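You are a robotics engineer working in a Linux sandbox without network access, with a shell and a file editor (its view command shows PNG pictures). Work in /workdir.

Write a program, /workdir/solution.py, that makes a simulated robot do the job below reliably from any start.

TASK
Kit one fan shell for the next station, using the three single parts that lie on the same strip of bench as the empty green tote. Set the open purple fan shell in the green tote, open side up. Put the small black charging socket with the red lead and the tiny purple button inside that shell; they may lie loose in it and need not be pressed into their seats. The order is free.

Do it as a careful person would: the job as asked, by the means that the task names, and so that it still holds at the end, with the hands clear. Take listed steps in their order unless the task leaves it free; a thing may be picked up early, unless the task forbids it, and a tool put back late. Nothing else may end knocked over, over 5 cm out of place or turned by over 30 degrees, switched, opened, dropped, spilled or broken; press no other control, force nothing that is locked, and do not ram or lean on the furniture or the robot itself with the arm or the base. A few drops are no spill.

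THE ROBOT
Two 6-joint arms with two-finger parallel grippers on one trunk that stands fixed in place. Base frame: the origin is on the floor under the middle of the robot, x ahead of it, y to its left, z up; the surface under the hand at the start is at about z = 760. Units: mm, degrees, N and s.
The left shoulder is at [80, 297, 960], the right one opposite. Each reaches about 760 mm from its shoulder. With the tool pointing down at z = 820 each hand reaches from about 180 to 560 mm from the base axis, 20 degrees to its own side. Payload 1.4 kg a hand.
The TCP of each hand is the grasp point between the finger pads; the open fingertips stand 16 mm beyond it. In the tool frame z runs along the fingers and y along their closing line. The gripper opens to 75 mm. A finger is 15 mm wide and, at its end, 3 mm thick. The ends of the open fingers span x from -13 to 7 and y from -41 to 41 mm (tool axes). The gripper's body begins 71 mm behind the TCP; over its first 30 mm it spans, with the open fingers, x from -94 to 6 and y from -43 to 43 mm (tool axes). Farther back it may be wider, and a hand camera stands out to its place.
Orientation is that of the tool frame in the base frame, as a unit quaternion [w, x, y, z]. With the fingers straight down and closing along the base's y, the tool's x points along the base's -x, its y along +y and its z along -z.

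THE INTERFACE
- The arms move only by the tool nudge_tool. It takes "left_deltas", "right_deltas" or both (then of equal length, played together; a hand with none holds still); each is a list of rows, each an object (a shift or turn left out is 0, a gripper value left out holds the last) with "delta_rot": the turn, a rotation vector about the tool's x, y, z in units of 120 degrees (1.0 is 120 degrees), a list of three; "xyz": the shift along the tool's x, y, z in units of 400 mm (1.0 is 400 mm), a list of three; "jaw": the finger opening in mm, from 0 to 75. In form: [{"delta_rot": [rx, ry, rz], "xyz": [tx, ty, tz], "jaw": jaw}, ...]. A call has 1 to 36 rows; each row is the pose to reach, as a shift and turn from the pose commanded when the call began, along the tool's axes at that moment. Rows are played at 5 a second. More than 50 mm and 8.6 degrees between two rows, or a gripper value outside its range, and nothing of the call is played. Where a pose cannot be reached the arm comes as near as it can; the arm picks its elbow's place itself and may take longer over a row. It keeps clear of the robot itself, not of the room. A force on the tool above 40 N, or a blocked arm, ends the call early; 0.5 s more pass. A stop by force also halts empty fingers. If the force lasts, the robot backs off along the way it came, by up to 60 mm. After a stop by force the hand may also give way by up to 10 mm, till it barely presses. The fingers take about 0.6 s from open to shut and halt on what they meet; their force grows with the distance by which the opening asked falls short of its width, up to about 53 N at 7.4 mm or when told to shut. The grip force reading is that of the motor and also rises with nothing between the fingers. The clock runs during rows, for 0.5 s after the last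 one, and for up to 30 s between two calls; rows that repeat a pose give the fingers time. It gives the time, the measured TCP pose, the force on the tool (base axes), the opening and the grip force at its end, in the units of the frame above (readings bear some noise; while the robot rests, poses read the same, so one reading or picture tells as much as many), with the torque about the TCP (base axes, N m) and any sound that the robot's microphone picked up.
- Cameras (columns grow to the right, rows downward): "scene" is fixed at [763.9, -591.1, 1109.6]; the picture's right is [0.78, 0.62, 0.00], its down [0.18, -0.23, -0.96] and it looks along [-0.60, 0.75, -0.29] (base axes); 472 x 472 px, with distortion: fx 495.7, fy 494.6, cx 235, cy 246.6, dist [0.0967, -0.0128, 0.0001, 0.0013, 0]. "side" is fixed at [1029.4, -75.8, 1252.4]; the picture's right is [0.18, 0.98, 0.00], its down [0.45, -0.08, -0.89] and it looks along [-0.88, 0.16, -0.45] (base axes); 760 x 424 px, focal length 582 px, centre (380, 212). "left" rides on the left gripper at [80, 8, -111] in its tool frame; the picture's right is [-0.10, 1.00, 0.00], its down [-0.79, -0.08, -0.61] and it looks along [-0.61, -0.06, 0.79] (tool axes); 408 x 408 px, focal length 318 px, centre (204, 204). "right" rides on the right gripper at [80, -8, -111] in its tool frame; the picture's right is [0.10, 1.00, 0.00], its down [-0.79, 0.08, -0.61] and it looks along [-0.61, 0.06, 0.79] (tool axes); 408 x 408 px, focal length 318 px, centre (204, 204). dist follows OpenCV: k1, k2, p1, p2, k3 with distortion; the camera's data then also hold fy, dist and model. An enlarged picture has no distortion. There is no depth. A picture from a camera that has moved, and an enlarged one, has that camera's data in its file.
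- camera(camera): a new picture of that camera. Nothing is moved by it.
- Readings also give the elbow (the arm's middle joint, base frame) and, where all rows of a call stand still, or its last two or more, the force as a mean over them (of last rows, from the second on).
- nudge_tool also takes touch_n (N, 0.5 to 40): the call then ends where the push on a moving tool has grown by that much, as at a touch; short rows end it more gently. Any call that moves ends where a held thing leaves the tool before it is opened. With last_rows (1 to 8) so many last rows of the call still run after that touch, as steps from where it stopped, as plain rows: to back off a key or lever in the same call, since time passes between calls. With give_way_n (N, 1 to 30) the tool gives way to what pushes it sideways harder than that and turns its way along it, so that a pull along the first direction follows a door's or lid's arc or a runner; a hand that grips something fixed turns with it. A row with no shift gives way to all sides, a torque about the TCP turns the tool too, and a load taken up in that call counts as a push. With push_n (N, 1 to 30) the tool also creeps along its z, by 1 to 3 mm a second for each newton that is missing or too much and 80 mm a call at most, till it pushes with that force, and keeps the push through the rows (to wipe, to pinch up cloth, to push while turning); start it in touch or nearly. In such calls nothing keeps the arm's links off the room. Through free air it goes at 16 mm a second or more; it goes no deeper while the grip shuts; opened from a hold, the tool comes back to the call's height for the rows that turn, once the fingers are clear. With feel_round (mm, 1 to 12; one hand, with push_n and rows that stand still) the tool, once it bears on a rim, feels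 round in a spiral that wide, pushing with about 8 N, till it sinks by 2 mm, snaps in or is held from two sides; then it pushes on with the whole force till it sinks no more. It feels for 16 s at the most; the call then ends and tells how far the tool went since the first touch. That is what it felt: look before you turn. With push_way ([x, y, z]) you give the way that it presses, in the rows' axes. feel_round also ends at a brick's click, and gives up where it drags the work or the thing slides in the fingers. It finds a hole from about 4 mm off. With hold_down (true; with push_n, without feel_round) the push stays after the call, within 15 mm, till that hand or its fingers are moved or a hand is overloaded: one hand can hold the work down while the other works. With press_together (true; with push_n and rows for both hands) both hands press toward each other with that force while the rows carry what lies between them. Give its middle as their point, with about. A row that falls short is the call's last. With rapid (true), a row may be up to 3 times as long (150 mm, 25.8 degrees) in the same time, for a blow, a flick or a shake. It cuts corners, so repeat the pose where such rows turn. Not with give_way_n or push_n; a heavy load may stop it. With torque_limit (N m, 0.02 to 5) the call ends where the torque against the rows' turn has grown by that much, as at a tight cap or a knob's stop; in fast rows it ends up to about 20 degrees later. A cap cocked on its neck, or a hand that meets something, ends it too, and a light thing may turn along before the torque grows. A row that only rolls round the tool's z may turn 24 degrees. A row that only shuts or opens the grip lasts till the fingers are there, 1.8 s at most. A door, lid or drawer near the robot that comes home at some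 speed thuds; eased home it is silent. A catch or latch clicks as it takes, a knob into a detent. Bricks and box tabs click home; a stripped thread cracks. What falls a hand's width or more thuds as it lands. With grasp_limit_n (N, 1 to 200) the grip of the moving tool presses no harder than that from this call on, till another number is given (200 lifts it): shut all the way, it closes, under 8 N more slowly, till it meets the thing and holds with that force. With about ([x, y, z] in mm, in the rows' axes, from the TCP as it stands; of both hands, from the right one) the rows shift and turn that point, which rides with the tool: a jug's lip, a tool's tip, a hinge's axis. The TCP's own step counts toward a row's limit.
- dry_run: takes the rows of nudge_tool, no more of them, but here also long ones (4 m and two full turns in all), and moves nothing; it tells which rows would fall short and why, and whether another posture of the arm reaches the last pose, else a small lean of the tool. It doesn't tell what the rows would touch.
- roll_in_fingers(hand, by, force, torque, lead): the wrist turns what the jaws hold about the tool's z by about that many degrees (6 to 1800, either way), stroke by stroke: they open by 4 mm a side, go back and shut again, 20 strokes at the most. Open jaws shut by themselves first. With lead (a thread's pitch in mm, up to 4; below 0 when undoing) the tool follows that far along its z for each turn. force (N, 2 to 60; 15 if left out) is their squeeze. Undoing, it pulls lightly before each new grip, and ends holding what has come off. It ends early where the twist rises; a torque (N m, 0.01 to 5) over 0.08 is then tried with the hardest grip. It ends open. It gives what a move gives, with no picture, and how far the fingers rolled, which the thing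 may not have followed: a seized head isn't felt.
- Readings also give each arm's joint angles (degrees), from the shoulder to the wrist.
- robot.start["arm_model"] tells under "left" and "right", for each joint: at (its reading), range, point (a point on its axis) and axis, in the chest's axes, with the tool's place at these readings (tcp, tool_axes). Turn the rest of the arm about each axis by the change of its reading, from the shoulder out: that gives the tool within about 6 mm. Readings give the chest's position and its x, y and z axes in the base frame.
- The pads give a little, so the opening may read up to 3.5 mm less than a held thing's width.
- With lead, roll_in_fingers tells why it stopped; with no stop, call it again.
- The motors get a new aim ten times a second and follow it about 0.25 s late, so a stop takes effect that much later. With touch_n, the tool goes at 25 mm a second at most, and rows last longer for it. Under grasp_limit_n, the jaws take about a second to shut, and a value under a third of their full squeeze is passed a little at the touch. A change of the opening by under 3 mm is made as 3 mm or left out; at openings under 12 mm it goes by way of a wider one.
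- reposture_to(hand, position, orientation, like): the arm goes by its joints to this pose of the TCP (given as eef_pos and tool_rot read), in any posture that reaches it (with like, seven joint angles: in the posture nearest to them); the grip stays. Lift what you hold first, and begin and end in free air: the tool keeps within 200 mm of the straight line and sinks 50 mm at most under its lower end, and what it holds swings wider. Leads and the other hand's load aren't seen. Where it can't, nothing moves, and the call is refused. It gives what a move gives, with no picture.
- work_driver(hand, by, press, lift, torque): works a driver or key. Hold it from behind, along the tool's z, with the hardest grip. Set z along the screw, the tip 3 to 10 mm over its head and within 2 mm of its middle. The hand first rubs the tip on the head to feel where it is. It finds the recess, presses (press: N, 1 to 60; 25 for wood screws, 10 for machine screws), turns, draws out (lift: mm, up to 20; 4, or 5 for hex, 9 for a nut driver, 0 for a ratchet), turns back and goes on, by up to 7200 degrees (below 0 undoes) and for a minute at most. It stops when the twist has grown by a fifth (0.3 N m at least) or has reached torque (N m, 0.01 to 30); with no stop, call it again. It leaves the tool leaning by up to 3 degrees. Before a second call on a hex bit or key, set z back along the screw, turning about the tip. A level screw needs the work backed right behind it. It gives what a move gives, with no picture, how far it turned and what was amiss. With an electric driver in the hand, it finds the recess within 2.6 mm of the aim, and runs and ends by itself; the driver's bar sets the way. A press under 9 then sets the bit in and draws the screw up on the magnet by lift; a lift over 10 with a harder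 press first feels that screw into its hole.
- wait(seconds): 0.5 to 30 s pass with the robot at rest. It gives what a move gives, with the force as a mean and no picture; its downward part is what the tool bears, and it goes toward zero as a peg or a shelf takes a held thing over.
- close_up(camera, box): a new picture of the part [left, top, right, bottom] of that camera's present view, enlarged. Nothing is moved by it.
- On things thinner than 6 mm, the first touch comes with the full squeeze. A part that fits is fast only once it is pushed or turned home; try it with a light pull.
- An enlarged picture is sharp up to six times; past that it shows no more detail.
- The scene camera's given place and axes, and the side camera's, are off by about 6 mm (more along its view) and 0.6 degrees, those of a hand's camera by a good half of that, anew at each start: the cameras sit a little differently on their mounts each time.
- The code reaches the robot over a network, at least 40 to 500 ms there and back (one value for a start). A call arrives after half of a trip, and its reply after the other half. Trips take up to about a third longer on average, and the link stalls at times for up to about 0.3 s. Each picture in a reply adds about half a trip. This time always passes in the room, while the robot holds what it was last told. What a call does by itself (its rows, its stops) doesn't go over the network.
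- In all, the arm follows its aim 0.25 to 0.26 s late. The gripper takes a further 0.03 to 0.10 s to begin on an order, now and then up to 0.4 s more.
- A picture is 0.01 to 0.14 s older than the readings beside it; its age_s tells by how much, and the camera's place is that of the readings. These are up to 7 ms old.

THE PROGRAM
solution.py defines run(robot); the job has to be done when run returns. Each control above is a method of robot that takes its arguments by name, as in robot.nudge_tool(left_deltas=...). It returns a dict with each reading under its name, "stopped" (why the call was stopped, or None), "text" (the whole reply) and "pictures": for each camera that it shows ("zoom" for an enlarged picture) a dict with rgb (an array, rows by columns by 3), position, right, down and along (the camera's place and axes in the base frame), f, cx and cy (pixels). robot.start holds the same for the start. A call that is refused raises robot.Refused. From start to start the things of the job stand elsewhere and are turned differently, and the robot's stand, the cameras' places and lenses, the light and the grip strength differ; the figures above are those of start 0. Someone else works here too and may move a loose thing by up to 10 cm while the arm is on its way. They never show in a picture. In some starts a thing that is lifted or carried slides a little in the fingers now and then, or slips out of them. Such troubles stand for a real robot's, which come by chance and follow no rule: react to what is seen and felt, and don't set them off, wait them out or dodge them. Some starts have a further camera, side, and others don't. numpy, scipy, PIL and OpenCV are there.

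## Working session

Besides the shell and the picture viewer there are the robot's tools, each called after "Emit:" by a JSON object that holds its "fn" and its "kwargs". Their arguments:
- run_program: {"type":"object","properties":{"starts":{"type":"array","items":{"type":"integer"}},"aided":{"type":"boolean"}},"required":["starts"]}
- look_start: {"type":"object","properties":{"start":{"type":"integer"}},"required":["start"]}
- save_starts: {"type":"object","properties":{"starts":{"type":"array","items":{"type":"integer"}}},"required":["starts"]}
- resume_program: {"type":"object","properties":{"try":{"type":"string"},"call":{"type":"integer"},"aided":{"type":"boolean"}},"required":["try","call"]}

Start 0 reads:
clock: 0.0
left_eef_pos: [301.3, 253.0, 977.8]
left_tool_rot: [-0.001, -0.001, 1.0, -0.005]
left_contact_force: [0.4, -0.6, 0.0]
left_wrist_torque: [-0.01, -0.01, -0.02]
left_grip_width: 75.0
left_finger_force: 0.1
left_joint angles: [9.0, 3.6, 0.0, 101.3, 75.0, 89.4, 9.1]
left_elbow: [96.0, 294.0, 1223.0]
right_eef_pos: [271.9, -30.2, 1004.4]
right_tool_rot: [0.003, -0.002, 1.0, -0.001]
right_contact_force: [1.2, -0.4, 0.2]
right_wrist_torque: [0.03, 0.0, -0.01]
right_grip_width: 75.0
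right_finger_force: 0.0
right_joint angles: [46.6, 22.9, 0.0, 71.4, 85.6, 90.3, 46.4]
right_elbow: [144.0, -211.0, 1203.0]
chest position: [-0.0, -0.1, 959.9]
chest axes: [[1.0, 0.0, 0.0], [0.0, 1.0, 0.0], [0.0, 0.0, 1.0]]
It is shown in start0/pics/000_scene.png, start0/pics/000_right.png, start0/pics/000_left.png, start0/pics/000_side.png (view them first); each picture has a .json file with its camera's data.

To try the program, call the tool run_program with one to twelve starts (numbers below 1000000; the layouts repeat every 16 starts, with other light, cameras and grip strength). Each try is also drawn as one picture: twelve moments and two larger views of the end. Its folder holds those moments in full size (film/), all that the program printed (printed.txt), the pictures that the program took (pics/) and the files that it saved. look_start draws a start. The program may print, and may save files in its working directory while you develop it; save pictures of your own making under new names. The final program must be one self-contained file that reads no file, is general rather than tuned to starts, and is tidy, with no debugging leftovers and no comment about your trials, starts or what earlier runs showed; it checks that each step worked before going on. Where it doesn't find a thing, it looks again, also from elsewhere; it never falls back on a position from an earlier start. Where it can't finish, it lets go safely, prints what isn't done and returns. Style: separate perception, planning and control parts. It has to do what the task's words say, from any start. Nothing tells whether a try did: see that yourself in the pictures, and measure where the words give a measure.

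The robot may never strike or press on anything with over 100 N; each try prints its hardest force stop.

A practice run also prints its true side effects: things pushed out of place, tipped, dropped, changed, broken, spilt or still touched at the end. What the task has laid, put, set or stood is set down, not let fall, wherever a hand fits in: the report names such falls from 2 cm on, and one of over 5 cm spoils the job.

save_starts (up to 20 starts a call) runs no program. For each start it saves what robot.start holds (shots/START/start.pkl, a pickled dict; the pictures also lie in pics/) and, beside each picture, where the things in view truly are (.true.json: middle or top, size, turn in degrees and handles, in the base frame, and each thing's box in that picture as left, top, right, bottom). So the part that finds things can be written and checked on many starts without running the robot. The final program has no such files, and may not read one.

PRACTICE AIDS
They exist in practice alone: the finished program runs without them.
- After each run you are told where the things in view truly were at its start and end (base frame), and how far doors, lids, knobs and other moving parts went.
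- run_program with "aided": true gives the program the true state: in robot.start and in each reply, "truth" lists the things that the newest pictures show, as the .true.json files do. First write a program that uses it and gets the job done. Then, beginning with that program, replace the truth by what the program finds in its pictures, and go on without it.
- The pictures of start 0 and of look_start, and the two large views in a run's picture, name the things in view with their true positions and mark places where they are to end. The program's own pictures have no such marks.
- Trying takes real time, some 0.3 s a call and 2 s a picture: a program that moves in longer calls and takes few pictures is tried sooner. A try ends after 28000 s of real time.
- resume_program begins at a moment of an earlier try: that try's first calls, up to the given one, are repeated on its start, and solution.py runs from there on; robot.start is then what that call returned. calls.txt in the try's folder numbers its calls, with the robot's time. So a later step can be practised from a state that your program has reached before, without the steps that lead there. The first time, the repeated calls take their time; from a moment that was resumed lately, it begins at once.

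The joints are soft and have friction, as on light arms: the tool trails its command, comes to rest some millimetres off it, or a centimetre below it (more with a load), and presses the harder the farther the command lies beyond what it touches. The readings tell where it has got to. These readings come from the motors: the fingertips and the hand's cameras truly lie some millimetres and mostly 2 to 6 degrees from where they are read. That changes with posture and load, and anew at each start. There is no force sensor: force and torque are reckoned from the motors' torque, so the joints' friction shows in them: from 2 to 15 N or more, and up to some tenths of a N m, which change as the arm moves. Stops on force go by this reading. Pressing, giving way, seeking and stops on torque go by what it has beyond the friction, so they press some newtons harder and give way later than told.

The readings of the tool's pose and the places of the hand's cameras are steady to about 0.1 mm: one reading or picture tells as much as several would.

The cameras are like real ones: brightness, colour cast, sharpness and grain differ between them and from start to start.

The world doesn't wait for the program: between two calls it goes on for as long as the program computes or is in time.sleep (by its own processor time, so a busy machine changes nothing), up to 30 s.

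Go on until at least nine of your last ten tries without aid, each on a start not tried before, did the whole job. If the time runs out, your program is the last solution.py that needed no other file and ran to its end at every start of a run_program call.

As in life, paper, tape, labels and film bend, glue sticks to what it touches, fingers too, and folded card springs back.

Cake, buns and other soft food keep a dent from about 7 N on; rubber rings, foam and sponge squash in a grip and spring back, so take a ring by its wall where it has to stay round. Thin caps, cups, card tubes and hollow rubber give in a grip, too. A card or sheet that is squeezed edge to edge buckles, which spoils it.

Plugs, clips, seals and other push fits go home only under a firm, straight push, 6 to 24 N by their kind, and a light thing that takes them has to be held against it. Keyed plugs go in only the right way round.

```bash
cd /workdir; ls -laR . | head -50; cat start0/pics/*.json; nproc; free -g; python3 -c "import cv2, scipy, numpy; print(cv2.__version__, scipy.__version__, numpy.__version__)"; python3 --version
```

```text
.:
total 16
drwxr-xr-x  4 agent agent 4096 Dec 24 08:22 .
drwxr-xr-x 22 root  root  4096 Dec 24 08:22 ..
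drwxr-xr-x  2 agent agent 4096 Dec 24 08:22 pics
drwxr-xr-x  3 agent agent 4096 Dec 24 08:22 start0

./pics:
total 8
drwxr-xr-x 2 agent agent 4096 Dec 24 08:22 .
drwxr-xr-x 4 agent agent 4096 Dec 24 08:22 ..

./start0:
total 12
drwxr-xr-x 3 agent agent 4096 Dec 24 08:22 .
drwxr-xr-x 4 agent agent 4096 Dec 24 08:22 ..
drwxr-xr-x 2 agent agent 4096 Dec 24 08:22 pics

./start0/pics:
total 1180
drwxr-xr-x 2 agent agent   4096 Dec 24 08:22 .
drwxr-xr-x 3 agent agent   4096 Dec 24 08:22 ..
-rw-r--r-- 1 agent agent    198 Jan  1  1970 000_left.json
-rw-r--r-- 1 agent agent 243310 Jan  1  1970 000_left.png
-rw-r--r-- 1 agent agent    197 Jan  1  1970 000_right.json
-rw-r--r-- 1 agent agent 189505 Jan  1  1970 000_right.png
-rw-r--r-- 1 agent agent    273 Jan  1  1970 000_scene.json
-rw-r--r-- 1 agent agent 310330 Jan  1  1970 000_scene.png
-rw-r--r-- 1 agent agent    196 Jan  1  1970 000_side.json
-rw-r--r-- 1 agent agent 430081 Jan  1  1970 000_side.png
{"position": [220.9, 262.3, 1088.2], "right": [0.0965, 0.9953, -0.0101], "down": [0.7874, -0.0701, 0.6125], "along": [0.6088, -0.0672, -0.7905], "f": 317.8, "cx": 204.0, "cy": 204.0, "age_s": 0.038}{"position": [190.8, -37.6, 1115.4], "right": [-0.1016, 0.9949, -0.0017], "down": [0.7836, 0.0811, 0.6158], "along": [0.6128, 0.0612, -0.7878], "f": 317.8, "cx": 204.0, "cy": 204.0, "age_s": 0.038}{"position": [763.9, -591.1, 1109.6], "right": [0.7809, 0.6247, 0.0], "down": [0.1816, -0.227, -0.9568], "along": [-0.5977, 0.7471, -0.2907], "f": 495.7, "cx": 235.0, "cy": 246.6, "fy": 494.6, "dist": [0.0967, -0.0128, 0.0001, 0.0013, 0], "model": "radial", "age_s": 0.029}{"position": [1029.4, -75.8, 1252.4], "right": [0.1802, 0.9836, 0.0], "down": [0.4452, -0.0815, -0.8917], "along": [-0.8771, 0.1606, -0.4526], "f": 582.5, "cx": 380.0, "cy":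 212.0, "age_s": 0.024}2
               total        used        free      shared  buff/cache   available
Mem:               3           0           3           0           0           3
Swap:              0           0           0
4.12.0 1.16.1 2.3.5
Python 3.13.15
```

View /workdir/start0/pics/000_scene.png

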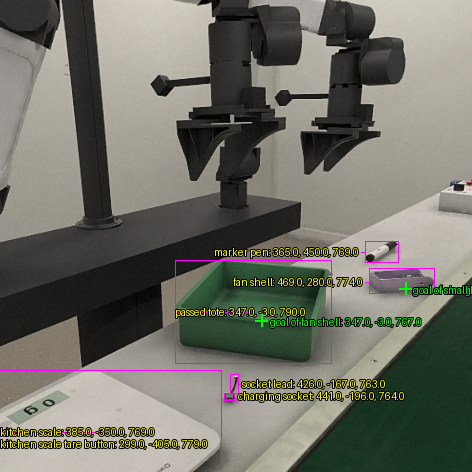

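View /workdir/start0/pics/000_right.png

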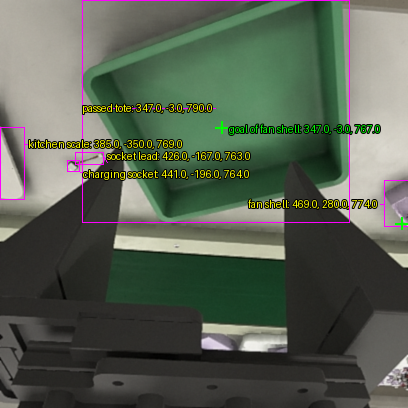

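View /workdir/start0/pics/000_left.png

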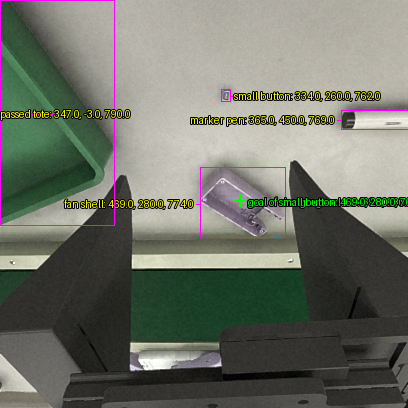

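View /workdir/start0/pics/000_side.png

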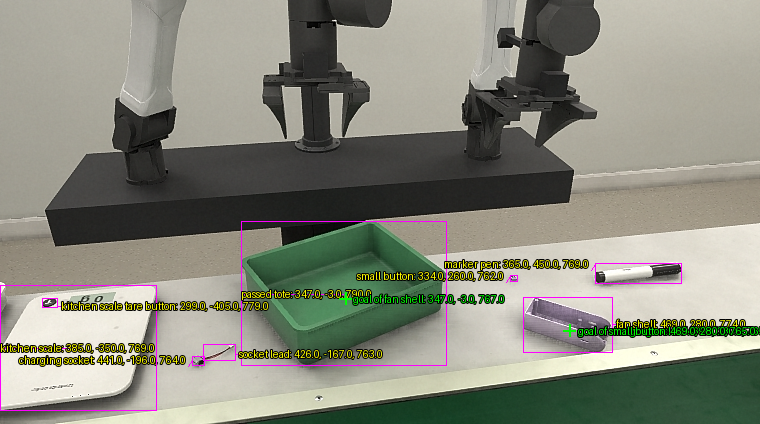

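Emit:
{"fn": "save_starts", "kwargs": {"starts": [0,1,2,3,4,5,6,7,8,9,10,11,12,13,14,15]}}

```text
shots/0: start.pkl, pics/000_scene.true.json, pics/000_right.true.json, pics/000_left.true.json, pics/000_side.true.json
shots/1: start.pkl, pics/000_scene.true.json, pics/000_right.true.json, pics/000_left.true.json, pics/000_side.true.json
shots/2: start.pkl, pics/000_scene.true.json, pics/000_right.true.json, pics/000_left.true.json, pics/000_side.true.json
shots/3: start.pkl, pics/000_scene.true.json, pics/000_right.true.json, pics/000_left.true.json, pics/000_side.true.json
shots/4: start.pkl, pics/000_scene.true.json, pics/000_right.true.json, pics/000_left.true.json, pics/000_side.true.json
shots/5: start.pkl, pics/000_scene.true.json, pics/000_right.true.json, pics/000_left.true.json, pics/000_side.true.json
shots/6: start.pkl, pics/000_scene.true.json, pics/000_right.true.json, pics/000_left.true.json, pics/000_side.true.json
shots/7: start.pkl, pics/000_scene.true.json, pics/000_right.true.json, pics/000_left.true.json, pics/000_side.true.json
shots/8: start.pkl, pics/000_scene.true.json, pics/000_right.true.json, pics/000_left.true.json, pics/000_side.true.json
shots/9: start.pkl, pics/000_scene.true.json, pics/000_right.true.json, pics/000_left.true.json, pics/000_side.true.json
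shots/10: start.pkl, pics/000_scene.true.json, pics/000_right.true.json, pics/000_left.true.json, pics/000_side.true.json
shots/11: start.pkl, pics/000_scene.true.json, pics/000_right.true.json, pics/000_left.true.json, pics/000_side.true.json
shots/12: start.pkl, pics/000_scene.true.json, pics/000_right.true.json, pics/000_left.true.json, pics/000_side.true.json
shots/13: start.pkl, pics/000_scene.true.json, pics/000_right.true.json, pics/000_left.true.json, pics/000_side.true.json
shots/14: start.pkl, pics/000_scene.true.json, pics/000_right.true.json, pics/000_left.true.json, pics/000_side.true.json
shots/15: start.pkl, pics/000_scene.true.json, pics/000_right.true.json, pics/000_left.true.json, pics/000_side.true.json
```

```bash
cd /workdir; ls shots/0 shots/0/pics; cat shots/0/pics/000_side.true.json; echo; python3 -c "
import pickle
s=pickle.load(open('shots/0/start.pkl','rb'))
for k,v in s.items():
    if k=='pictures':
        for c,p in v.items(): print(c,{a:(b if a!='rgb' else b.shape) for a,b in p.items()})
    else: print(k,repr(v))
"
```

```text
shots/0:
pics
start.pkl

shots/0/pics:
000_left.json
000_left.png
000_left.true.json
000_right.json
000_right.png
000_right.true.json
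000_scene.json
000_scene.png
000_scene.true.json
000_side.json
000_side.png
000_side.true.json
{"time_s": 0.0, "things": [{"name": "fan shell", "centre": [469.0, 280.0, 774.0], "size": [105.0, 44.0, 27.0], "yaw": 49.0, "tilt": 0, "foot_top_z": [760.0, 787.0], "box": [523, 297, 612, 352]}, {"name": "passed tote", "centre": [347.0, -3.0, 790.0], "size": [220.0, 190.0, 60.0], "yaw": -68.0, "tilt": 0, "foot_top_z": [760.0, 820.0], "box": [241, 221, 446, 365]}, {"name": "charging socket", "centre": [441.0, -196.0, 764.0], "size": [6.0, 12.0, 12.0], "yaw": 130.0, "tilt": 104, "foot_top_z": [760.0, 768.0], "box": [192, 356, 204, 365]}, {"name": "small button", "centre": [334.0, 260.0, 762.0], "size": [11.0, 9.0, 5.0], "yaw": 175.0, "tilt": 0, "foot_top_z": [760.0, 765.0], "box": [510, 275, 517, 281]}, {"name": "marker pen", "centre": [365.0, 450.0, 769.0], "size": [135.0, 20.0, 18.0], "yaw": 90.0, "tilt": 0, "foot_top_z": [760.0, 778.0], "box": [595, 263, 681, 283]}, {"name": "socket lead", "centre": [426.0, -167.0, 763.0], "moves": "turns", "axis": [0.76, 0.65, 0.0], "pivot": [437.0, -191.0, 763.0], "now": -0.0, "shut_open": [0.0, 105.0], "box": [203, 344, 235, 360]}, {"name": "kitchen scale", "centre": [385.0, -350.0, 769.0], "size": [170.0, 220.0, 18.0], "yaw": -90.0, "tilt": 0, "foot_top_z": [760.0, 778.0], "box": [0, 285, 156, 410]}, {"name": "kitchen scale tare button", "centre": [299.0, -405.0, 779.0], "handles": [[299.0, -405.0, 781.0]], "moves": "slides", "axis": [0.0, 0.0, -1.0], "now": -0.0, "shut_open": [0.0, 2.0], "box": [42, 298, 57, 307]}]}
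stopped None
text 'clock: 0.0\nleft_eef_pos: [301.3, 253.0, 977.8]\nleft_tool_rot: [-0.001, -0.001, 1.0, -0.005]\nleft_contact_force: [0.4, -0.6, 0.0]\nleft_wrist_torque: [-0.01, -0.01, -0.02]\nleft_grip_width: 75.0\nleft_finger_force: 0.1\nleft_joint angles: [9.0, 3.6, 0.0, 101.3, 75.0, 89.4, 9.1]\nleft_elbow: [96.0, 294.0, 1223.0]\nright_eef_pos: [271.9, -30.2, 1004.4]\nright_tool_rot: [0.003, -0.002, 1.0, -0.001]\nright_contact_force: [1.2, -0.4, 0.2]\nright_wrist_torque: [0.03, 0.0, -0.01]\nright_grip_width: 75.0\nright_finger_force: 0.0\nright_joint angles: [46.6, 22.9, 0.0, 71.4, 85.6, 90.3, 46.4]\nright_elbow: [144.0, -211.0, 1203.0]\nchest position: [-0.0, -0.1, 959.9]\nchest axes: [[1.0, 0.0, 0.0], [0.0, 1.0, 0.0], [0.0, 0.0, 1.0]]'
clock 0.0
left_eef_pos [301.3, 253.0, 977.8]
left_tool_rot [-0.001, -0.001, 1.0, -0.005]
left_contact_force [0.4, -0.6, 0.0]
left_wrist_torque [-0.01, -0.01, -0.02]
left_grip_width 75.0
left_finger_force 0.1
left_joint angles [9.0, 3.6, 0.0, 101.3, 75.0, 89.4, 9.1]
left_elbow [96.0, 294.0, 1223.0]
right_eef_pos [271.9, -30.2, 1004.4]
right_tool_rot [0.003, -0.002, 1.0, -0.001]
right_contact_force [1.2, -0.4, 0.2]
right_wrist_torque [0.03, 0.0, -0.01]
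right_grip_width 75.0
right_finger_force 0.0
right_joint angles [46.6, 22.9, 0.0, 71.4, 85.6, 90.3, 46.4]
right_elbow [144.0, -211.0, 1203.0]
chest position [-0.0, -0.1, 959.9]
chest axes [[1.0, 0.0, 0.0], [0.0, 1.0, 0.0], [0.0, 0.0, 1.0]]
scene {'position': array([ 763.9, -591.1, 1109.6]), 'right': array([0.7809, 0.6247, 0.    ]), 'down': array([ 0.1816, -0.227 , -0.9568]), 'along': array([-0.5977,  0.7471, -0.2907]), 'f': 495.7, 'cx': 235.0, 'cy': 246.6, 'fy': 494.6, 'dist': array([ 0.0967, -0.0128,  0.0001,  0.0013,  0.    ]), 'model': 'radial', 'age_s': 0.029, 'rgb': (472, 472, 3)}
right {'position': array([ 190.8,  -37.6, 1115.4]), 'right': array([-0.1016,  0.9949, -0.0017]), 'down': array([0.7836, 0.0811, 0.6158]), 'along': array([ 0.6128,  0.0612, -0.7878]), 'f': 317.8, 'cx': 204.0, 'cy': 204.0, 'age_s': 0.038, 'rgb': (408, 408, 3)}
left {'position': array([ 220.9,  262.3, 1088.2]), 'right': array([ 0.0965,  0.9953, -0.0101]), 'down': array([ 0.7874, -0.0701,  0.6125]), 'along': array([ 0.6088, -0.0672, -0.7905]), 'f': 317.8, 'cx': 204.0, 'cy': 204.0, 'age_s': 0.038, 'rgb': (408, 408, 3)}
side {'position': array([1029.4,  -75.8, 1252.4]), 'right': array([0.1802, 0.9836, 0.    ]), 'down': array([ 0.4452, -0.0815, -0.8917]), 'along': array([-0.8771,  0.1606, -0.4526]), 'f': 582.5, 'cx': 380.0, 'cy': 212.0, 'age_s': 0.024, 'rgb': (424, 760, 3)}
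arm_model {'left': {'at': [9.0, 3.64, 0.0, 101.34, 74.98, 89.39, 9.06], 'range': [[-148.0, 173.0], [-88.0, 118.0], [0.0, 0.0], [2.0, 175.0], [-88.0, 88.0], [2.0, 178.0], [-118.0, 118.0]], 'point': [[60.0, 300.0, -40.9], [79.7, 296.8, 0.0], [79.7, 296.8, 0.0], [96.3, 294.2, 263.5], [345.4, 254.8, 258.1], [384.4, 248.6, 184.2], [345.4, 254.4, 148.8]], 'axis': [[0.0, 0.0, -1.0], [0.1564, 0.9877, 0.0], [0.0, 0.0, 0.0], [0.1564, 0.9877, 0.0], [0.1564, 0.9877, 0.0], [0.9877, -0.1564, 0.0008], [0.0009, 0.0107, 0.9999]], 'slides': [False, False, False, False, False, False, False], 'tcp': [301.3, 253.0, 17.9], 'tool_axes': [[-1.0, -0.0011, 0.0009], [-0.0011, 0.9999, -0.0107], [-0.0009, -0.0107, -0.9999]]}, 'right': {'at': [46.64, 22.89, 0.0, 71.36, 85.64, 90.26, 46.43], 'range': [[-148.0, 173.0], [-88.0, 118.0], [0.0, 0.0], [2.0, 175.0], [-88.0, 88.0], [2.0, 178.0], [-118.0, 118.0]], 'point': [[60.0, -300.0, -40.9], [73.7, -285.4, 0.0], [73.7, -285.4, 0.0], [144.2, -210.8, 243.2], [315.0, -29.9, 284.9], [342.2, -1.1, 211.0], [315.3, -29.9, 175.6]], 'axis': [[0.0, 0.0, 1.0], [-0.7271, 0.6865, 0.0], [0.0, 0.0, 0.0], [-0.7271, 0.6865, 0.0], [-0.7271, 0.6865, 0.0], [-0.6865, -0.7271, -0.002], [0.0047, -0.0017, -1.0]], 'slides': [False, False, False, False, False, False, False], 'tcp': [271.9, -30.3, 44.4], 'tool_axes': [[-1.0, -0.0038, -0.0047], [-0.0037, 1.0, -0.0017], [0.0047, -0.0017, -1.0]]}}
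```

```bash
cd /workdir; python3 -c "
import pickle,json,glob
for i in range(16):
    s=pickle.load(open(f'shots/{i}/start.pkl','rb'))
    print('==',i,list(s['pictures']), s['left_eef_pos'], s['right_eef_pos'], s['chest position'])
    seen={}
    for f in glob.glob(f'shots/{i}/pics/*.true.json'):
        d=json.load(open(f))
        d=d if isinstance(d,list) else d.get('things',d)
        for t in d:
            seen[t['name']]=t
    for n,t in sorted(seen.items()):
        print('   ',{k:v for k,v in t.items() if k!='box'})
" | cut -c1-220
```

```text
== 0 ['scene', 'right', 'left', 'side'] [301.3, 253.0, 977.8] [271.9, -30.2, 1004.4] [-0.0, -0.1, 959.9]
    {'name': 'charging socket', 'centre': [441.0, -196.0, 764.0], 'size': [6.0, 12.0, 12.0], 'yaw': 130.0, 'tilt': 104, 'foot_top_z': [760.0, 768.0]}
    {'name': 'fan shell', 'centre': [469.0, 280.0, 774.0], 'size': [105.0, 44.0, 27.0], 'yaw': 49.0, 'tilt': 0, 'foot_top_z': [760.0, 787.0]}
    {'name': 'kitchen scale', 'centre': [385.0, -350.0, 769.0], 'size': [170.0, 220.0, 18.0], 'yaw': -90.0, 'tilt': 0, 'foot_top_z': [760.0, 778.0]}
    {'name': 'kitchen scale tare button', 'centre': [299.0, -405.0, 779.0], 'handles': [[299.0, -405.0, 781.0]], 'moves': 'slides', 'axis': [0.0, 0.0, -1.0], 'now': -0.0, 'shut_open': [0.0, 2.0]}
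    {'name': 'marker pen', 'centre': [365.0, 450.0, 769.0], 'size': [135.0, 20.0, 18.0], 'yaw': 90.0, 'tilt': 0, 'foot_top_z': [760.0, 778.0]}
    {'name': 'passed tote', 'centre': [347.0, -3.0, 790.0], 'size': [220.0, 190.0, 60.0], 'yaw': -68.0, 'tilt': 0, 'foot_top_z': [760.0, 820.0]}
    {'name': 'small button', 'centre': [334.0, 260.0, 762.0], 'size': [11.0, 9.0, 5.0], 'yaw': 175.0, 'tilt': 0, 'foot_top_z': [760.0, 765.0]}
    {'name': 'socket lead', 'centre': [426.0, -167.0, 763.0], 'moves': 'turns', 'axis': [0.76, 0.65, 0.0], 'pivot': [437.0, -191.0, 763.0], 'now': -0.0, 'shut_open': [0.0, 105.0]}
== 1 ['scene', 'right', 'left', 'side'] [296.8, 258.1, 978.0] [273.1, -3.0, 979.1] [-0.1, -0.1, 960.2]
    {'name': 'charging socket', 'centre': [441.0, -146.0, 764.0], 'size': [6.0, 12.0, 12.0], 'yaw': 130.0, 'tilt': 104, 'foot_top_z': [760.0, 768.0]}
    {'name': 'fan shell', 'centre': [386.0, 260.0, 774.0], 'size': [105.0, 44.0, 27.0], 'yaw': 53.0, 'tilt': 0, 'foot_top_z': [760.0, 787.0]}
    {'name': 'kitchen scale', 'centre': [385.0, -300.0, 769.0], 'size': [170.0, 220.0, 18.0], 'yaw': -90.0, 'tilt': 0, 'foot_top_z': [760.0, 778.0]}
    {'name': 'kitchen scale tare button', 'centre': [299.0, -355.0, 779.0], 'handles': [[299.0, -355.0, 781.0]], 'moves': 'slides', 'axis': [0.0, 0.0, -1.0], 'now': -0.0, 'shut_open': [0.0, 2.0]}
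    {'name': 'marker pen', 'centre': [365.0, 500.0, 769.0], 'size': [135.0, 20.0, 18.0], 'yaw': 90.0, 'tilt': 0, 'foot_top_z': [760.0, 778.0]}
    {'name': 'passed tote', 'centre': [320.0, 63.0, 790.0], 'size': [220.0, 190.0, 60.0], 'yaw': -91.0, 'tilt': 0, 'foot_top_z': [760.0, 820.0]}
    {'name': 'small button', 'centre': [345.0, 360.0, 762.0], 'size': [11.0, 9.0, 5.0], 'yaw': -123.0, 'tilt': 0, 'foot_top_z': [760.0, 765.0]}
    {'name': 'socket lead', 'centre': [426.0, -117.0, 763.0], 'moves': 'turns', 'axis': [0.76, 0.65, 0.0], 'pivot': [437.0, -141.0, 763.0], 'now': -0.0, 'shut_open': [0.0, 105.0]}
== 2 ['scene', 'right', 'left', 'side'] [205.7, 517.3, 970.1] [266.6, -52.1, 1008.8] [0.1, -0.0, 959.9]
    {'name': 'charging socket', 'centre': [491.0, -196.0, 764.0], 'size': [6.0, 12.0, 12.0], 'yaw': 130.0, 'tilt': 104, 'foot_top_z': [760.0, 768.0]}
    {'name': 'fan shell', 'centre': [510.0, 308.0, 774.0], 'size': [105.0, 44.0, 27.0], 'yaw': -161.0, 'tilt': 0, 'foot_top_z': [760.0, 787.0]}
    {'name': 'kitchen scale', 'centre': [435.0, -350.0, 769.0], 'size': [170.0, 220.0, 18.0], 'yaw': -90.0, 'tilt': 0, 'foot_top_z': [760.0, 778.0]}
    {'name': 'kitchen scale tare button', 'centre': [349.0, -405.0, 779.0], 'handles': [[349.0, -405.0, 781.0]], 'moves': 'slides', 'axis': [0.0, 0.0, -1.0], 'now': -0.0, 'shut_open': [0.0, 2.0]}
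    {'name': 'marker pen', 'centre': [415.0, 450.0, 769.0], 'size': [135.0, 20.0, 18.0], 'yaw': 90.0, 'tilt': 0, 'foot_top_z': [760.0, 778.0]}
    {'name': 'passed tote', 'centre': [397.0, 14.0, 790.0], 'size': [220.0, 190.0, 60.0], 'yaw': -66.0, 'tilt': 0, 'foot_top_z': [760.0, 820.0]}
    {'name': 'small button', 'centre': [349.0, 266.0, 762.0], 'size': [11.0, 9.0, 5.0], 'yaw': 113.0, 'tilt': 0, 'foot_top_z': [760.0, 765.0]}
    {'name': 'socket lead', 'centre': [476.0, -167.0, 763.0], 'moves': 'turns', 'axis': [0.76, 0.65, 0.0], 'pivot': [487.0, -191.0, 763.0], 'now': -0.0, 'shut_open': [0.0, 105.0]}
== 3 ['scene', 'right', 'left', 'side'] [235.8, 491.1, 1028.0] [259.1, -79.8, 1005.7] [0.1, 0.1, 960.0]
    {'name': 'charging socket', 'centre': [491.0, -195.0, 764.0], 'size': [6.0, 12.0, 12.0], 'yaw': 130.0, 'tilt': 104, 'foot_top_z': [760.0, 768.0]}
    {'name': 'fan shell', 'centre': [465.0, 173.0, 774.0], 'size': [105.0, 44.0, 27.0], 'yaw': -162.0, 'tilt': 0, 'foot_top_z': [760.0, 787.0]}
    {'name': 'kitchen scale', 'centre': [435.0, -350.0, 769.0], 'size': [170.0, 220.0, 18.0], 'yaw': -90.0, 'tilt': 0, 'foot_top_z': [760.0, 778.0]}
    {'name': 'kitchen scale tare button', 'centre': [349.0, -405.0, 779.0], 'handles': [[349.0, -405.0, 781.0]], 'moves': 'slides', 'axis': [0.0, 0.0, -1.0], 'now': -0.0, 'shut_open': [0.0, 2.0]}
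    {'name': 'marker pen', 'centre': [415.0, 450.0, 769.0], 'size': [135.0, 20.0, 18.0], 'yaw': 90.0, 'tilt': 0, 'foot_top_z': [760.0, 778.0]}
    {'name': 'passed tote', 'centre': [387.0, 14.0, 790.0], 'size': [220.0, 190.0, 60.0], 'yaw': 180.0, 'tilt': 0, 'foot_top_z': [760.0, 820.0]}
    {'name': 'small button', 'centre': [342.0, 159.0, 762.0], 'size': [11.0, 9.0, 5.0], 'yaw': 84.0, 'tilt': 0, 'foot_top_z': [760.0, 765.0]}
    {'name': 'socket lead', 'centre': [476.0, -167.0, 763.0], 'moves': 'turns', 'axis': [0.76, 0.65, 0.0], 'pivot': [487.0, -191.0, 763.0], 'now': -0.0, 'shut_open': [0.0, 105.0]}
== 4 ['scene', 'right', 'left', 'side'] [331.8, 291.3, 978.0] [262.7, -70.0, 978.3] [-0.0, 0.1, 959.9]
    {'name': 'charging socket', 'centre': [541.0, -196.0, 764.0], 'size': [6.0, 12.0, 12.0], 'yaw': 130.0, 'tilt': 104, 'foot_top_z': [760.0, 768.0]}
    {'name': 'fan shell', 'centre': [557.0, 216.0, 774.0], 'size': [105.0, 44.0, 27.0], 'yaw': 134.0, 'tilt': 0, 'foot_top_z': [760.0, 787.0]}
    {'name': 'kitchen scale', 'centre': [485.0, -350.0, 769.0], 'size': [170.0, 220.0, 18.0], 'yaw': -90.0, 'tilt': 0, 'foot_top_z': [760.0, 778.0]}
    {'name': 'kitchen scale tare button', 'centre': [399.0, -405.0, 779.0], 'handles': [[399.0, -405.0, 781.0]], 'moves': 'slides', 'axis': [0.0, 0.0, -1.0], 'now': -0.0, 'shut_open': [0.0, 2.0]}
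    {'name': 'marker pen', 'centre': [465.0, 450.0, 769.0], 'size': [135.0, 20.0, 18.0], 'yaw': 90.0, 'tilt': 0, 'foot_top_z': [760.0, 778.0]}
    {'name': 'passed tote', 'centre': [449.0, 25.0, 790.0], 'size': [220.0, 190.0, 60.0], 'yaw': 13.0, 'tilt': 0, 'foot_top_z': [760.0, 820.0]}
    {'name': 'small button', 'centre': [423.0, 324.0, 762.0], 'size': [11.0, 9.0, 5.0], 'yaw': -12.0, 'tilt': 0, 'foot_top_z': [760.0, 765.0]}
    {'name': 'socket lead', 'centre': [526.0, -167.0, 763.0], 'moves': 'turns', 'axis': [0.76, 0.65, 0.0], 'pivot': [537.0, -191.0, 763.0], 'now': -0.0, 'shut_open': [0.0, 105.0]}
== 5 ['scene', 'right', 'left', 'side'] [302.4, 143.4, 1014.0] [309.4, -123.2, 978.5] [-0.1, -0.1, 960.0]
    {'name': 'charging socket', 'centre': [541.0, -246.0, 764.0], 'size': [6.0, 12.0, 12.0], 'yaw': 130.0, 'tilt': 104, 'foot_top_z': [760.0, 768.0]}
    {'name': 'fan shell', 'centre': [418.0, 177.0, 774.0], 'size': [105.0, 44.0, 27.0], 'yaw': -30.0, 'tilt': 0, 'foot_top_z': [760.0, 787.0]}
    {'name': 'kitchen scale', 'centre': [485.0, -400.0, 769.0], 'size': [170.0, 220.0, 18.0], 'yaw': -90.0, 'tilt': 0, 'foot_top_z': [760.0, 778.0]}
    {'name': 'kitchen scale tare button', 'centre': [399.0, -455.0, 779.0], 'handles': [[399.0, -455.0, 781.0]], 'moves': 'slides', 'axis': [0.0, 0.0, -1.0], 'now': -0.0, 'shut_open': [0.0, 2.0]}
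    {'name': 'marker pen', 'centre': [465.0, 400.0, 769.0], 'size': [135.0, 20.0, 18.0], 'yaw': 90.0, 'tilt': 0, 'foot_top_z': [760.0, 778.0]}
    {'name': 'passed tote', 'centre': [472.0, -83.0, 790.0], 'size': [220.0, 190.0, 60.0], 'yaw': -117.0, 'tilt': 0, 'foot_top_z': [760.0, 820.0]}
    {'name': 'small button', 'centre': [503.0, 205.0, 762.0], 'size': [11.0, 9.0, 5.0], 'yaw': -151.0, 'tilt': 0, 'foot_top_z': [760.0, 765.0]}
    {'name': 'socket lead', 'centre': [526.0, -217.0, 763.0], 'moves': 'turns', 'axis': [0.76, 0.65, 0.0], 'pivot': [537.0, -241.0, 763.0], 'now': -0.0, 'shut_open': [0.0, 105.0]}
== 6 ['scene', 'right', 'left', 'side'] [305.9, 250.7, 978.1] [270.8, -21.0, 977.6] [0.2, 0.2, 960.1]
    {'name': 'charging socket', 'centre': [491.0, -196.0, 764.0], 'size': [6.0, 12.0, 12.0], 'yaw': 130.0, 'tilt': 104, 'foot_top_z': [760.0, 768.0]}
    {'name': 'fan shell', 'centre': [426.0, 270.0, 774.0], 'size': [105.0, 44.0, 27.0], 'yaw': -15.0, 'tilt': 0, 'foot_top_z': [760.0, 787.0]}
    {'name': 'kitchen scale', 'centre': [435.0, -350.0, 769.0], 'size': [170.0, 220.0, 18.0], 'yaw': -90.0, 'tilt': 0, 'foot_top_z': [760.0, 778.0]}
    {'name': 'marker pen', 'centre': [415.0, 450.0, 769.0], 'size': [135.0, 20.0, 18.0], 'yaw': 90.0, 'tilt': 0, 'foot_top_z': [760.0, 778.0]}
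    {'name': 'passed tote', 'centre': [381.0, 31.0, 790.0], 'size': [220.0, 190.0, 60.0], 'yaw': 12.0, 'tilt': 0, 'foot_top_z': [760.0, 820.0]}
    {'name': 'small button', 'centre': [351.0, 197.0, 762.0], 'size': [11.0, 9.0, 5.0], 'yaw': 119.0, 'tilt': 0, 'foot_top_z': [760.0, 765.0]}
    {'name': 'socket lead', 'centre': [476.0, -167.0, 763.0], 'moves': 'turns', 'axis': [0.76, 0.65, 0.0], 'pivot': [487.0, -191.0, 763.0], 'now': -0.0, 'shut_open': [0.0, 105.0]}
== 7 ['scene', 'right', 'left', 'side'] [299.8, 259.0, 1021.2] [273.0, 18.4, 978.5] [-0.2, -0.1, 959.9]
    {'name': 'charging socket', 'centre': [441.0, -146.0, 764.0], 'size': [6.0, 12.0, 12.0], 'yaw': 130.0, 'tilt': 104, 'foot_top_z': [760.0, 768.0]}
    {'name': 'fan shell', 'centre': [413.0, 342.0, 774.0], 'size': [105.0, 44.0, 27.0], 'yaw': -94.0, 'tilt': 0, 'foot_top_z': [760.0, 787.0]}
    {'name': 'kitchen scale', 'centre': [385.0, -300.0, 769.0], 'size': [170.0, 220.0, 18.0], 'yaw': -90.0, 'tilt': 0, 'foot_top_z': [760.0, 778.0]}
    {'name': 'kitchen scale tare button', 'centre': [299.0, -355.0, 779.0], 'handles': [[299.0, -355.0, 781.0]], 'moves': 'slides', 'axis': [0.0, 0.0, -1.0], 'now': -0.0, 'shut_open': [0.0, 2.0]}
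    {'name': 'marker pen', 'centre': [365.0, 500.0, 769.0], 'size': [135.0, 20.0, 18.0], 'yaw': 90.0, 'tilt': 0, 'foot_top_z': [760.0, 778.0]}
    {'name': 'passed tote', 'centre': [354.0, 41.0, 790.0], 'size': [220.0, 190.0, 60.0], 'yaw': -145.0, 'tilt': 0, 'foot_top_z': [760.0, 820.0]}
    {'name': 'small button', 'centre': [316.0, 230.0, 762.0], 'size': [11.0, 9.0, 5.0], 'yaw': 67.0, 'tilt': 0, 'foot_top_z': [760.0, 765.0]}
    {'name': 'socket lead', 'centre': [426.0, -117.0, 763.0], 'moves': 'turns', 'axis': [0.76, 0.65, 0.0], 'pivot': [437.0, -141.0, 763.0], 'now': -0.0, 'shut_open': [0.0, 105.0]}
== 8 ['scene', 'right', 'left', 'side'] [336.6, 311.3, 978.6] [273.6, -20.1, 978.7] [-0.0, -0.0, 960.0]
    {'name': 'charging socket', 'centre': [491.0, -145.0, 764.0], 'size': [6.0, 12.0, 12.0], 'yaw': 130.0, 'tilt': 104, 'foot_top_z': [760.0, 768.0]}
    {'name': 'fan shell', 'centre': [491.0, 268.0, 774.0], 'size': [105.0, 44.0, 27.0], 'yaw': 118.0, 'tilt': 0, 'foot_top_z': [760.0, 787.0]}
    {'name': 'kitchen scale', 'centre': [435.0, -300.0, 769.0], 'size': [170.0, 220.0, 18.0], 'yaw': -90.0, 'tilt': 0, 'foot_top_z': [760.0, 778.0]}
    {'name': 'kitchen scale tare button', 'centre': [349.0, -355.0, 779.0], 'handles': [[349.0, -355.0, 781.0]], 'moves': 'slides', 'axis': [0.0, 0.0, -1.0], 'now': -0.0, 'shut_open': [0.0, 2.0]}
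    {'name': 'marker pen', 'centre': [415.0, 500.0, 769.0], 'size': [135.0, 20.0, 18.0], 'yaw': 90.0, 'tilt': 0, 'foot_top_z': [760.0, 778.0]}
    {'name': 'passed tote', 'centre': [425.0, -5.0, 790.0], 'size': [220.0, 190.0, 60.0], 'yaw': 10.0, 'tilt': 0, 'foot_top_z': [760.0, 820.0]}
    {'name': 'small button', 'centre': [374.0, 285.0, 762.0], 'size': [11.0, 9.0, 5.0], 'yaw': -128.0, 'tilt': 0, 'foot_top_z': [760.0, 765.0]}
    {'name': 'socket lead', 'centre': [476.0, -117.0, 763.0], 'moves': 'turns', 'axis': [0.76, 0.65, 0.0], 'pivot': [487.0, -141.0, 763.0], 'now': -0.0, 'shut_open': [0.0, 105.0]}
== 9 ['scene', 'right', 'left', 'side'] [280.3, 276.6, 977.3] [269.3, -39.9, 978.5] [0.1, 0.0, 960.1]
    {'name': 'charging socket', 'centre': [491.0, -195.0, 764.0], 'size': [6.0, 12.0, 12.0], 'yaw': 130.0, 'tilt': 104, 'foot_top_z': [760.0, 768.0]}
    {'name': 'fan shell', 'centre': [553.0, 334.0, 774.0], 'size': [105.0, 44.0, 27.0], 'yaw': -82.0, 'tilt': 0, 'foot_top_z': [760.0, 787.0]}
    {'name': 'kitchen scale', 'centre': [435.0, -350.0, 769.0], 'size': [170.0, 220.0, 18.0], 'yaw': -90.0, 'tilt': 0, 'foot_top_z': [760.0, 778.0]}
    {'name': 'kitchen scale tare button', 'centre': [349.0, -405.0, 779.0], 'handles': [[349.0, -405.0, 781.0]], 'moves': 'slides', 'axis': [0.0, 0.0, -1.0], 'now': -0.0, 'shut_open': [0.0, 2.0]}
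    {'name': 'marker pen', 'centre': [415.0, 450.0, 769.0], 'size': [135.0, 20.0, 18.0], 'yaw': 90.0, 'tilt': 0, 'foot_top_z': [760.0, 778.0]}
    {'name': 'passed tote', 'centre': [430.0, -34.0, 790.0], 'size': [220.0, 190.0, 60.0], 'yaw': -146.0, 'tilt': 0, 'foot_top_z': [760.0, 820.0]}
    {'name': 'small button', 'centre': [346.0, 315.0, 762.0], 'size': [11.0, 9.0, 5.0], 'yaw': 53.0, 'tilt': 0, 'foot_top_z': [760.0, 765.0]}
    {'name': 'socket lead', 'centre': [476.0, -167.0, 763.0], 'moves': 'turns', 'axis': [0.76, 0.65, 0.0], 'pivot': [487.0, -191.0, 763.0], 'now': -0.0, 'shut_open': [0.0, 105.0]}
== 10 ['scene', 'right', 'left', 'side'] [208.8, 518.9, 964.2] [270.2, -29.7, 978.9] [0.0, -0.2, 960.1]
    {'name': 'charging socket', 'centre': [491.0, -195.0, 764.0], 'size': [6.0, 12.0, 12.0], 'yaw': 130.0, 'tilt': 104, 'foot_top_z': [760.0, 768.0]}
    {'name': 'fan shell', 'centre': [544.0, 314.0, 774.0], 'size': [105.0, 44.0, 27.0], 'yaw': -125.0, 'tilt': 0, 'foot_top_z': [760.0, 787.0]}
    {'name': 'kitchen scale', 'centre': [435.0, -350.0, 769.0], 'size': [170.0, 220.0, 18.0], 'yaw': -90.0, 'tilt': 0, 'foot_top_z': [760.0, 778.0]}
    {'name': 'marker pen', 'centre': [415.0, 450.0, 769.0], 'size': [135.0, 20.0, 18.0], 'yaw': 90.0, 'tilt': 0, 'foot_top_z': [760.0, 778.0]}
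    {'name': 'passed tote', 'centre': [395.0, -18.0, 790.0], 'size': [220.0, 190.0, 60.0], 'yaw': -50.0, 'tilt': 0, 'foot_top_z': [760.0, 820.0]}
    {'name': 'small button', 'centre': [419.0, 303.0, 762.0], 'size': [11.0, 9.0, 5.0], 'yaw': -129.0, 'tilt': 0, 'foot_top_z': [760.0, 765.0]}
    {'name': 'socket lead', 'centre': [476.0, -167.0, 763.0], 'moves': 'turns', 'axis': [0.76, 0.65, 0.0], 'pivot': [487.0, -191.0, 763.0], 'now': -0.0, 'shut_open': [0.0, 105.0]}
== 11 ['scene', 'right', 'left', 'side'] [317.9, 228.6, 1015.6] [265.9, -64.0, 978.8] [0.0, -0.0, 960.1]
    {'name': 'charging socket', 'centre': [441.0, -196.0, 764.0], 'size': [6.0, 12.0, 12.0], 'yaw': 130.0, 'tilt': 104, 'foot_top_z': [760.0, 768.0]}
    {'name': 'fan shell', 'centre': [496.0, 238.0, 774.0], 'size': [105.0, 44.0, 27.0], 'yaw': -107.0, 'tilt': 0, 'foot_top_z': [760.0, 787.0]}
    {'name': 'kitchen scale', 'centre': [385.0, -350.0, 769.0], 'size': [170.0, 220.0, 18.0], 'yaw': -90.0, 'tilt': 0, 'foot_top_z': [760.0, 778.0]}
    {'name': 'kitchen scale tare button', 'centre': [299.0, -405.0, 779.0], 'handles': [[299.0, -405.0, 781.0]], 'moves': 'slides', 'axis': [0.0, 0.0, -1.0], 'now': -0.0, 'shut_open': [0.0, 2.0]}
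    {'name': 'marker pen', 'centre': [365.0, 450.0, 769.0], 'size': [135.0, 20.0, 18.0], 'yaw': 90.0, 'tilt': 0, 'foot_top_z': [760.0, 778.0]}
    {'name': 'passed tote', 'centre': [358.0, -49.0, 790.0], 'size': [220.0, 190.0, 60.0], 'yaw': -164.0, 'tilt': 0, 'foot_top_z': [760.0, 820.0]}
    {'name': 'small button', 'centre': [366.0, 155.0, 762.0], 'size': [11.0, 9.0, 5.0], 'yaw': -166.0, 'tilt': 0, 'foot_top_z': [760.0, 765.0]}
    {'name': 'socket lead', 'centre': [426.0, -167.0, 763.0], 'moves': 'turns', 'axis': [0.76, 0.65, 0.0], 'pivot': [437.0, -191.0, 763.0], 'now': -0.0, 'shut_open': [0.0, 105.0]}
== 12 ['scene', 'right', 'left', 'side'] [249.9, 473.3, 1027.6] [310.4, -123.7, 1007.0] [0.2, 0.0, 960.1]
    {'name': 'charging socket', 'centre': [491.0, -246.0, 764.0], 'size': [6.0, 12.0, 12.0], 'yaw': 130.0, 'tilt': 104, 'foot_top_z': [760.0, 768.0]}
    {'name': 'fan shell', 'centre': [381.0, 101.0, 774.0], 'size': [105.0, 44.0, 27.0], 'yaw': -164.0, 'tilt': 0, 'foot_top_z': [760.0, 787.0]}
    {'name': 'kitchen scale', 'centre': [435.0, -400.0, 769.0], 'size': [170.0, 220.0, 18.0], 'yaw': -90.0, 'tilt': 0, 'foot_top_z': [760.0, 778.0]}
    {'name': 'kitchen scale tare button', 'centre': [349.0, -455.0, 779.0], 'handles': [[349.0, -455.0, 781.0]], 'moves': 'slides', 'axis': [0.0, 0.0, -1.0], 'now': -0.0, 'shut_open': [0.0, 2.0]}
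    {'name': 'marker pen', 'centre': [415.0, 400.0, 769.0], 'size': [135.0, 20.0, 18.0], 'yaw': 90.0, 'tilt': 0, 'foot_top_z': [760.0, 778.0]}
    {'name': 'passed tote', 'centre': [415.0, -82.0, 790.0], 'size': [220.0, 190.0, 60.0], 'yaw': 27.0, 'tilt': 0, 'foot_top_z': [760.0, 820.0]}
    {'name': 'small button', 'centre': [425.0, 261.0, 762.0], 'size': [11.0, 9.0, 5.0], 'yaw': 133.0, 'tilt': 0, 'foot_top_z': [760.0, 765.0]}
    {'name': 'socket lead', 'centre': [476.0, -217.0, 763.0], 'moves': 'turns', 'axis': [0.76, 0.65, 0.0], 'pivot': [487.0, -241.0, 763.0], 'now': -0.0, 'shut_open': [0.0, 105.0]}
== 13 ['scene', 'right', 'left', 'side'] [325.5, 222.7, 978.1] [266.0, -64.4, 978.7] [0.1, -0.0, 960.1]
    {'name': 'charging socket', 'centre': [541.0, -146.0, 764.0], 'size': [6.0, 12.0, 12.0], 'yaw': 130.0, 'tilt': 104, 'foot_top_z': [760.0, 768.0]}
    {'name': 'fan shell', 'centre': [534.0, 206.0, 774.0], 'size': [105.0, 44.0, 27.0], 'yaw': -153.0, 'tilt': 0, 'foot_top_z': [760.0, 787.0]}
    {'name': 'kitchen scale', 'centre': [485.0, -300.0, 769.0], 'size': [170.0, 220.0, 18.0], 'yaw': -90.0, 'tilt': 0, 'foot_top_z': [760.0, 778.0]}
    {'name': 'kitchen scale tare button', 'centre': [399.0, -355.0, 779.0], 'handles': [[399.0, -355.0, 781.0]], 'moves': 'slides', 'axis': [0.0, 0.0, -1.0], 'now': -0.0, 'shut_open': [0.0, 2.0]}
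    {'name': 'marker pen', 'centre': [465.0, 500.0, 769.0], 'size': [135.0, 20.0, 18.0], 'yaw': 90.0, 'tilt': 0, 'foot_top_z': [760.0, 778.0]}
    {'name': 'passed tote', 'centre': [494.0, 10.0, 790.0], 'size': [220.0, 190.0, 60.0], 'yaw': 4.0, 'tilt': 0, 'foot_top_z': [760.0, 820.0]}
    {'name': 'small button', 'centre': [445.0, 204.0, 762.0], 'size': [11.0, 9.0, 5.0], 'yaw': 173.0, 'tilt': 0, 'foot_top_z': [760.0, 765.0]}
    {'name': 'socket lead', 'centre': [526.0, -117.0, 763.0], 'moves': 'turns', 'axis': [0.76, 0.65, 0.0], 'pivot': [537.0, -141.0, 763.0], 'now': -0.0, 'shut_open': [0.0, 105.0]}
== 14 ['scene', 'right', 'left', 'side'] [209.8, 514.3, 977.8] [268.3, -56.9, 978.7] [-0.1, 0.0, 960.1]
    {'name': 'charging socket', 'centre': [491.0, -195.0, 764.0], 'size': [6.0, 12.0, 12.0], 'yaw': 130.0, 'tilt': 104, 'foot_top_z': [760.0, 768.0]}
    {'name': 'fan shell', 'centre': [456.0, 262.0, 774.0], 'size': [105.0, 44.0, 27.0], 'yaw': -158.0, 'tilt': 0, 'foot_top_z': [760.0, 787.0]}
    {'name': 'kitchen scale', 'centre': [435.0, -350.0, 769.0], 'size': [170.0, 220.0, 18.0], 'yaw': -90.0, 'tilt': 0, 'foot_top_z': [760.0, 778.0]}
    {'name': 'kitchen scale tare button', 'centre': [349.0, -405.0, 779.0], 'handles': [[349.0, -405.0, 781.0]], 'moves': 'slides', 'axis': [0.0, 0.0, -1.0], 'now': -0.0, 'shut_open': [0.0, 2.0]}
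    {'name': 'marker pen', 'centre': [415.0, 450.0, 769.0], 'size': [135.0, 20.0, 18.0], 'yaw': 90.0, 'tilt': 0, 'foot_top_z': [760.0, 778.0]}
    {'name': 'passed tote', 'centre': [433.0, -6.0, 790.0], 'size': [220.0, 190.0, 60.0], 'yaw': -86.0, 'tilt': 0, 'foot_top_z': [760.0, 820.0]}
    {'name': 'small button', 'centre': [349.0, 310.0, 762.0], 'size': [11.0, 9.0, 5.0], 'yaw': 44.0, 'tilt': 0, 'foot_top_z': [760.0, 765.0]}
    {'name': 'socket lead', 'centre': [476.0, -167.0, 763.0], 'moves': 'turns', 'axis': [0.76, 0.65, 0.0], 'pivot': [487.0, -191.0, 763.0], 'now': -0.0, 'shut_open': [0.0, 105.0]}
== 15 ['scene', 'right', 'left', 'side'] [288.9, 270.1, 978.0] [267.6, -55.9, 978.1] [0.0, -0.0, 960.0]
    {'name': 'charging socket', 'centre': [441.0, -196.0, 764.0], 'size': [6.0, 12.0, 12.0], 'yaw': 130.0, 'tilt': 104, 'foot_top_z': [760.0, 768.0]}
    {'name': 'fan shell', 'centre': [426.0, 294.0, 774.0], 'size': [105.0, 44.0, 27.0], 'yaw': -134.0, 'tilt': 0, 'foot_top_z': [760.0, 787.0]}
    {'name': 'kitchen scale', 'centre': [385.0, -350.0, 769.0], 'size': [170.0, 220.0, 18.0], 'yaw': -90.0, 'tilt': 0, 'foot_top_z': [760.0, 778.0]}
    {'name': 'kitchen scale tare button', 'centre': [299.0, -405.0, 779.0], 'handles': [[299.0, -405.0, 781.0]], 'moves': 'slides', 'axis': [0.0, 0.0, -1.0], 'now': -0.0, 'shut_open': [0.0, 2.0]}
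    {'name': 'marker pen', 'centre': [365.0, 450.0, 769.0], 'size': [135.0, 20.0, 18.0], 'yaw': 90.0, 'tilt': 0, 'foot_top_z': [760.0, 778.0]}
    {'name': 'passed tote', 'centre': [328.0, -14.0, 790.0], 'size': [220.0, 190.0, 60.0], 'yaw': -93.0, 'tilt': 0, 'foot_top_z': [760.0, 820.0]}
    {'name': 'small button', 'centre': [488.0, 168.0, 762.0], 'size': [11.0, 9.0, 5.0], 'yaw': 113.0, 'tilt': 0, 'foot_top_z': [760.0, 765.0]}
    {'name': 'socket lead', 'centre': [426.0, -167.0, 763.0], 'moves': 'turns', 'axis': [0.76, 0.65, 0.0], 'pivot': [437.0, -191.0, 763.0], 'now': -0.0, 'shut_open': [0.0, 105.0]}
```

```bash
cd /workdir; mkdir -p dev view; cat > dev/mont.py <<'E'
import pickle,sys,numpy as np,cv2
cam=sys.argv[1]; ids=list(map(int,sys.argv[3:])); nc=int(sys.argv[2])
ims=[]
for i in ids:
    s=pickle.load(open(f'/workdir/shots/{i}/start.pkl','rb'))
    if cam not in s['pictures']: continue
    im=s['pictures'][cam]['rgb'][:,:,::-1].copy()
    cv2.putText(im,str(i),(5,20),0,0.7,(0,255,255),2)
    ims.append(im)
H=max(i.shape[0] for i in ims);W=max(i.shape[1] for i in ims)
print([i.shape for i in ims])
nr=(len(ims)+nc-1)//nc
M=np.zeros((nr*H,nc*W,3),np.uint8)
for k,im in enumerate(ims):
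    r,c=divmod(k,nc); M[r*H:r*H+im.shape[0],c*W:c*W+im.shape[1]]=im
cv2.imwrite(f'/workdir/view/m_{cam}.png',M)
E
python3 dev/mont.py side 2 1 3 5 8 12 13; python3 dev/mont.py scene 3 1 3 5 8 12 13; python3 dev/mont.py right 3 1 3 5 8 12 13; python3 dev/mont.py left 3 1 3 5 8 12 13
```

```text
[(424, 760, 3), (424, 760, 3), (424, 760, 3), (424, 760, 3), (424, 760, 3), (424, 760, 3)]
[(472, 472, 3), (472, 472, 3), (472, 472, 3), (472, 472, 3), (472, 472, 3), (472, 472, 3)]
[(408, 408, 3), (408, 408, 3), (408, 408, 3), (408, 408, 3), (408, 408, 3), (408, 408, 3)]
[(408, 408, 3), (408, 408, 3), (408, 408, 3), (408, 408, 3), (408, 408, 3), (408, 408, 3)]
```

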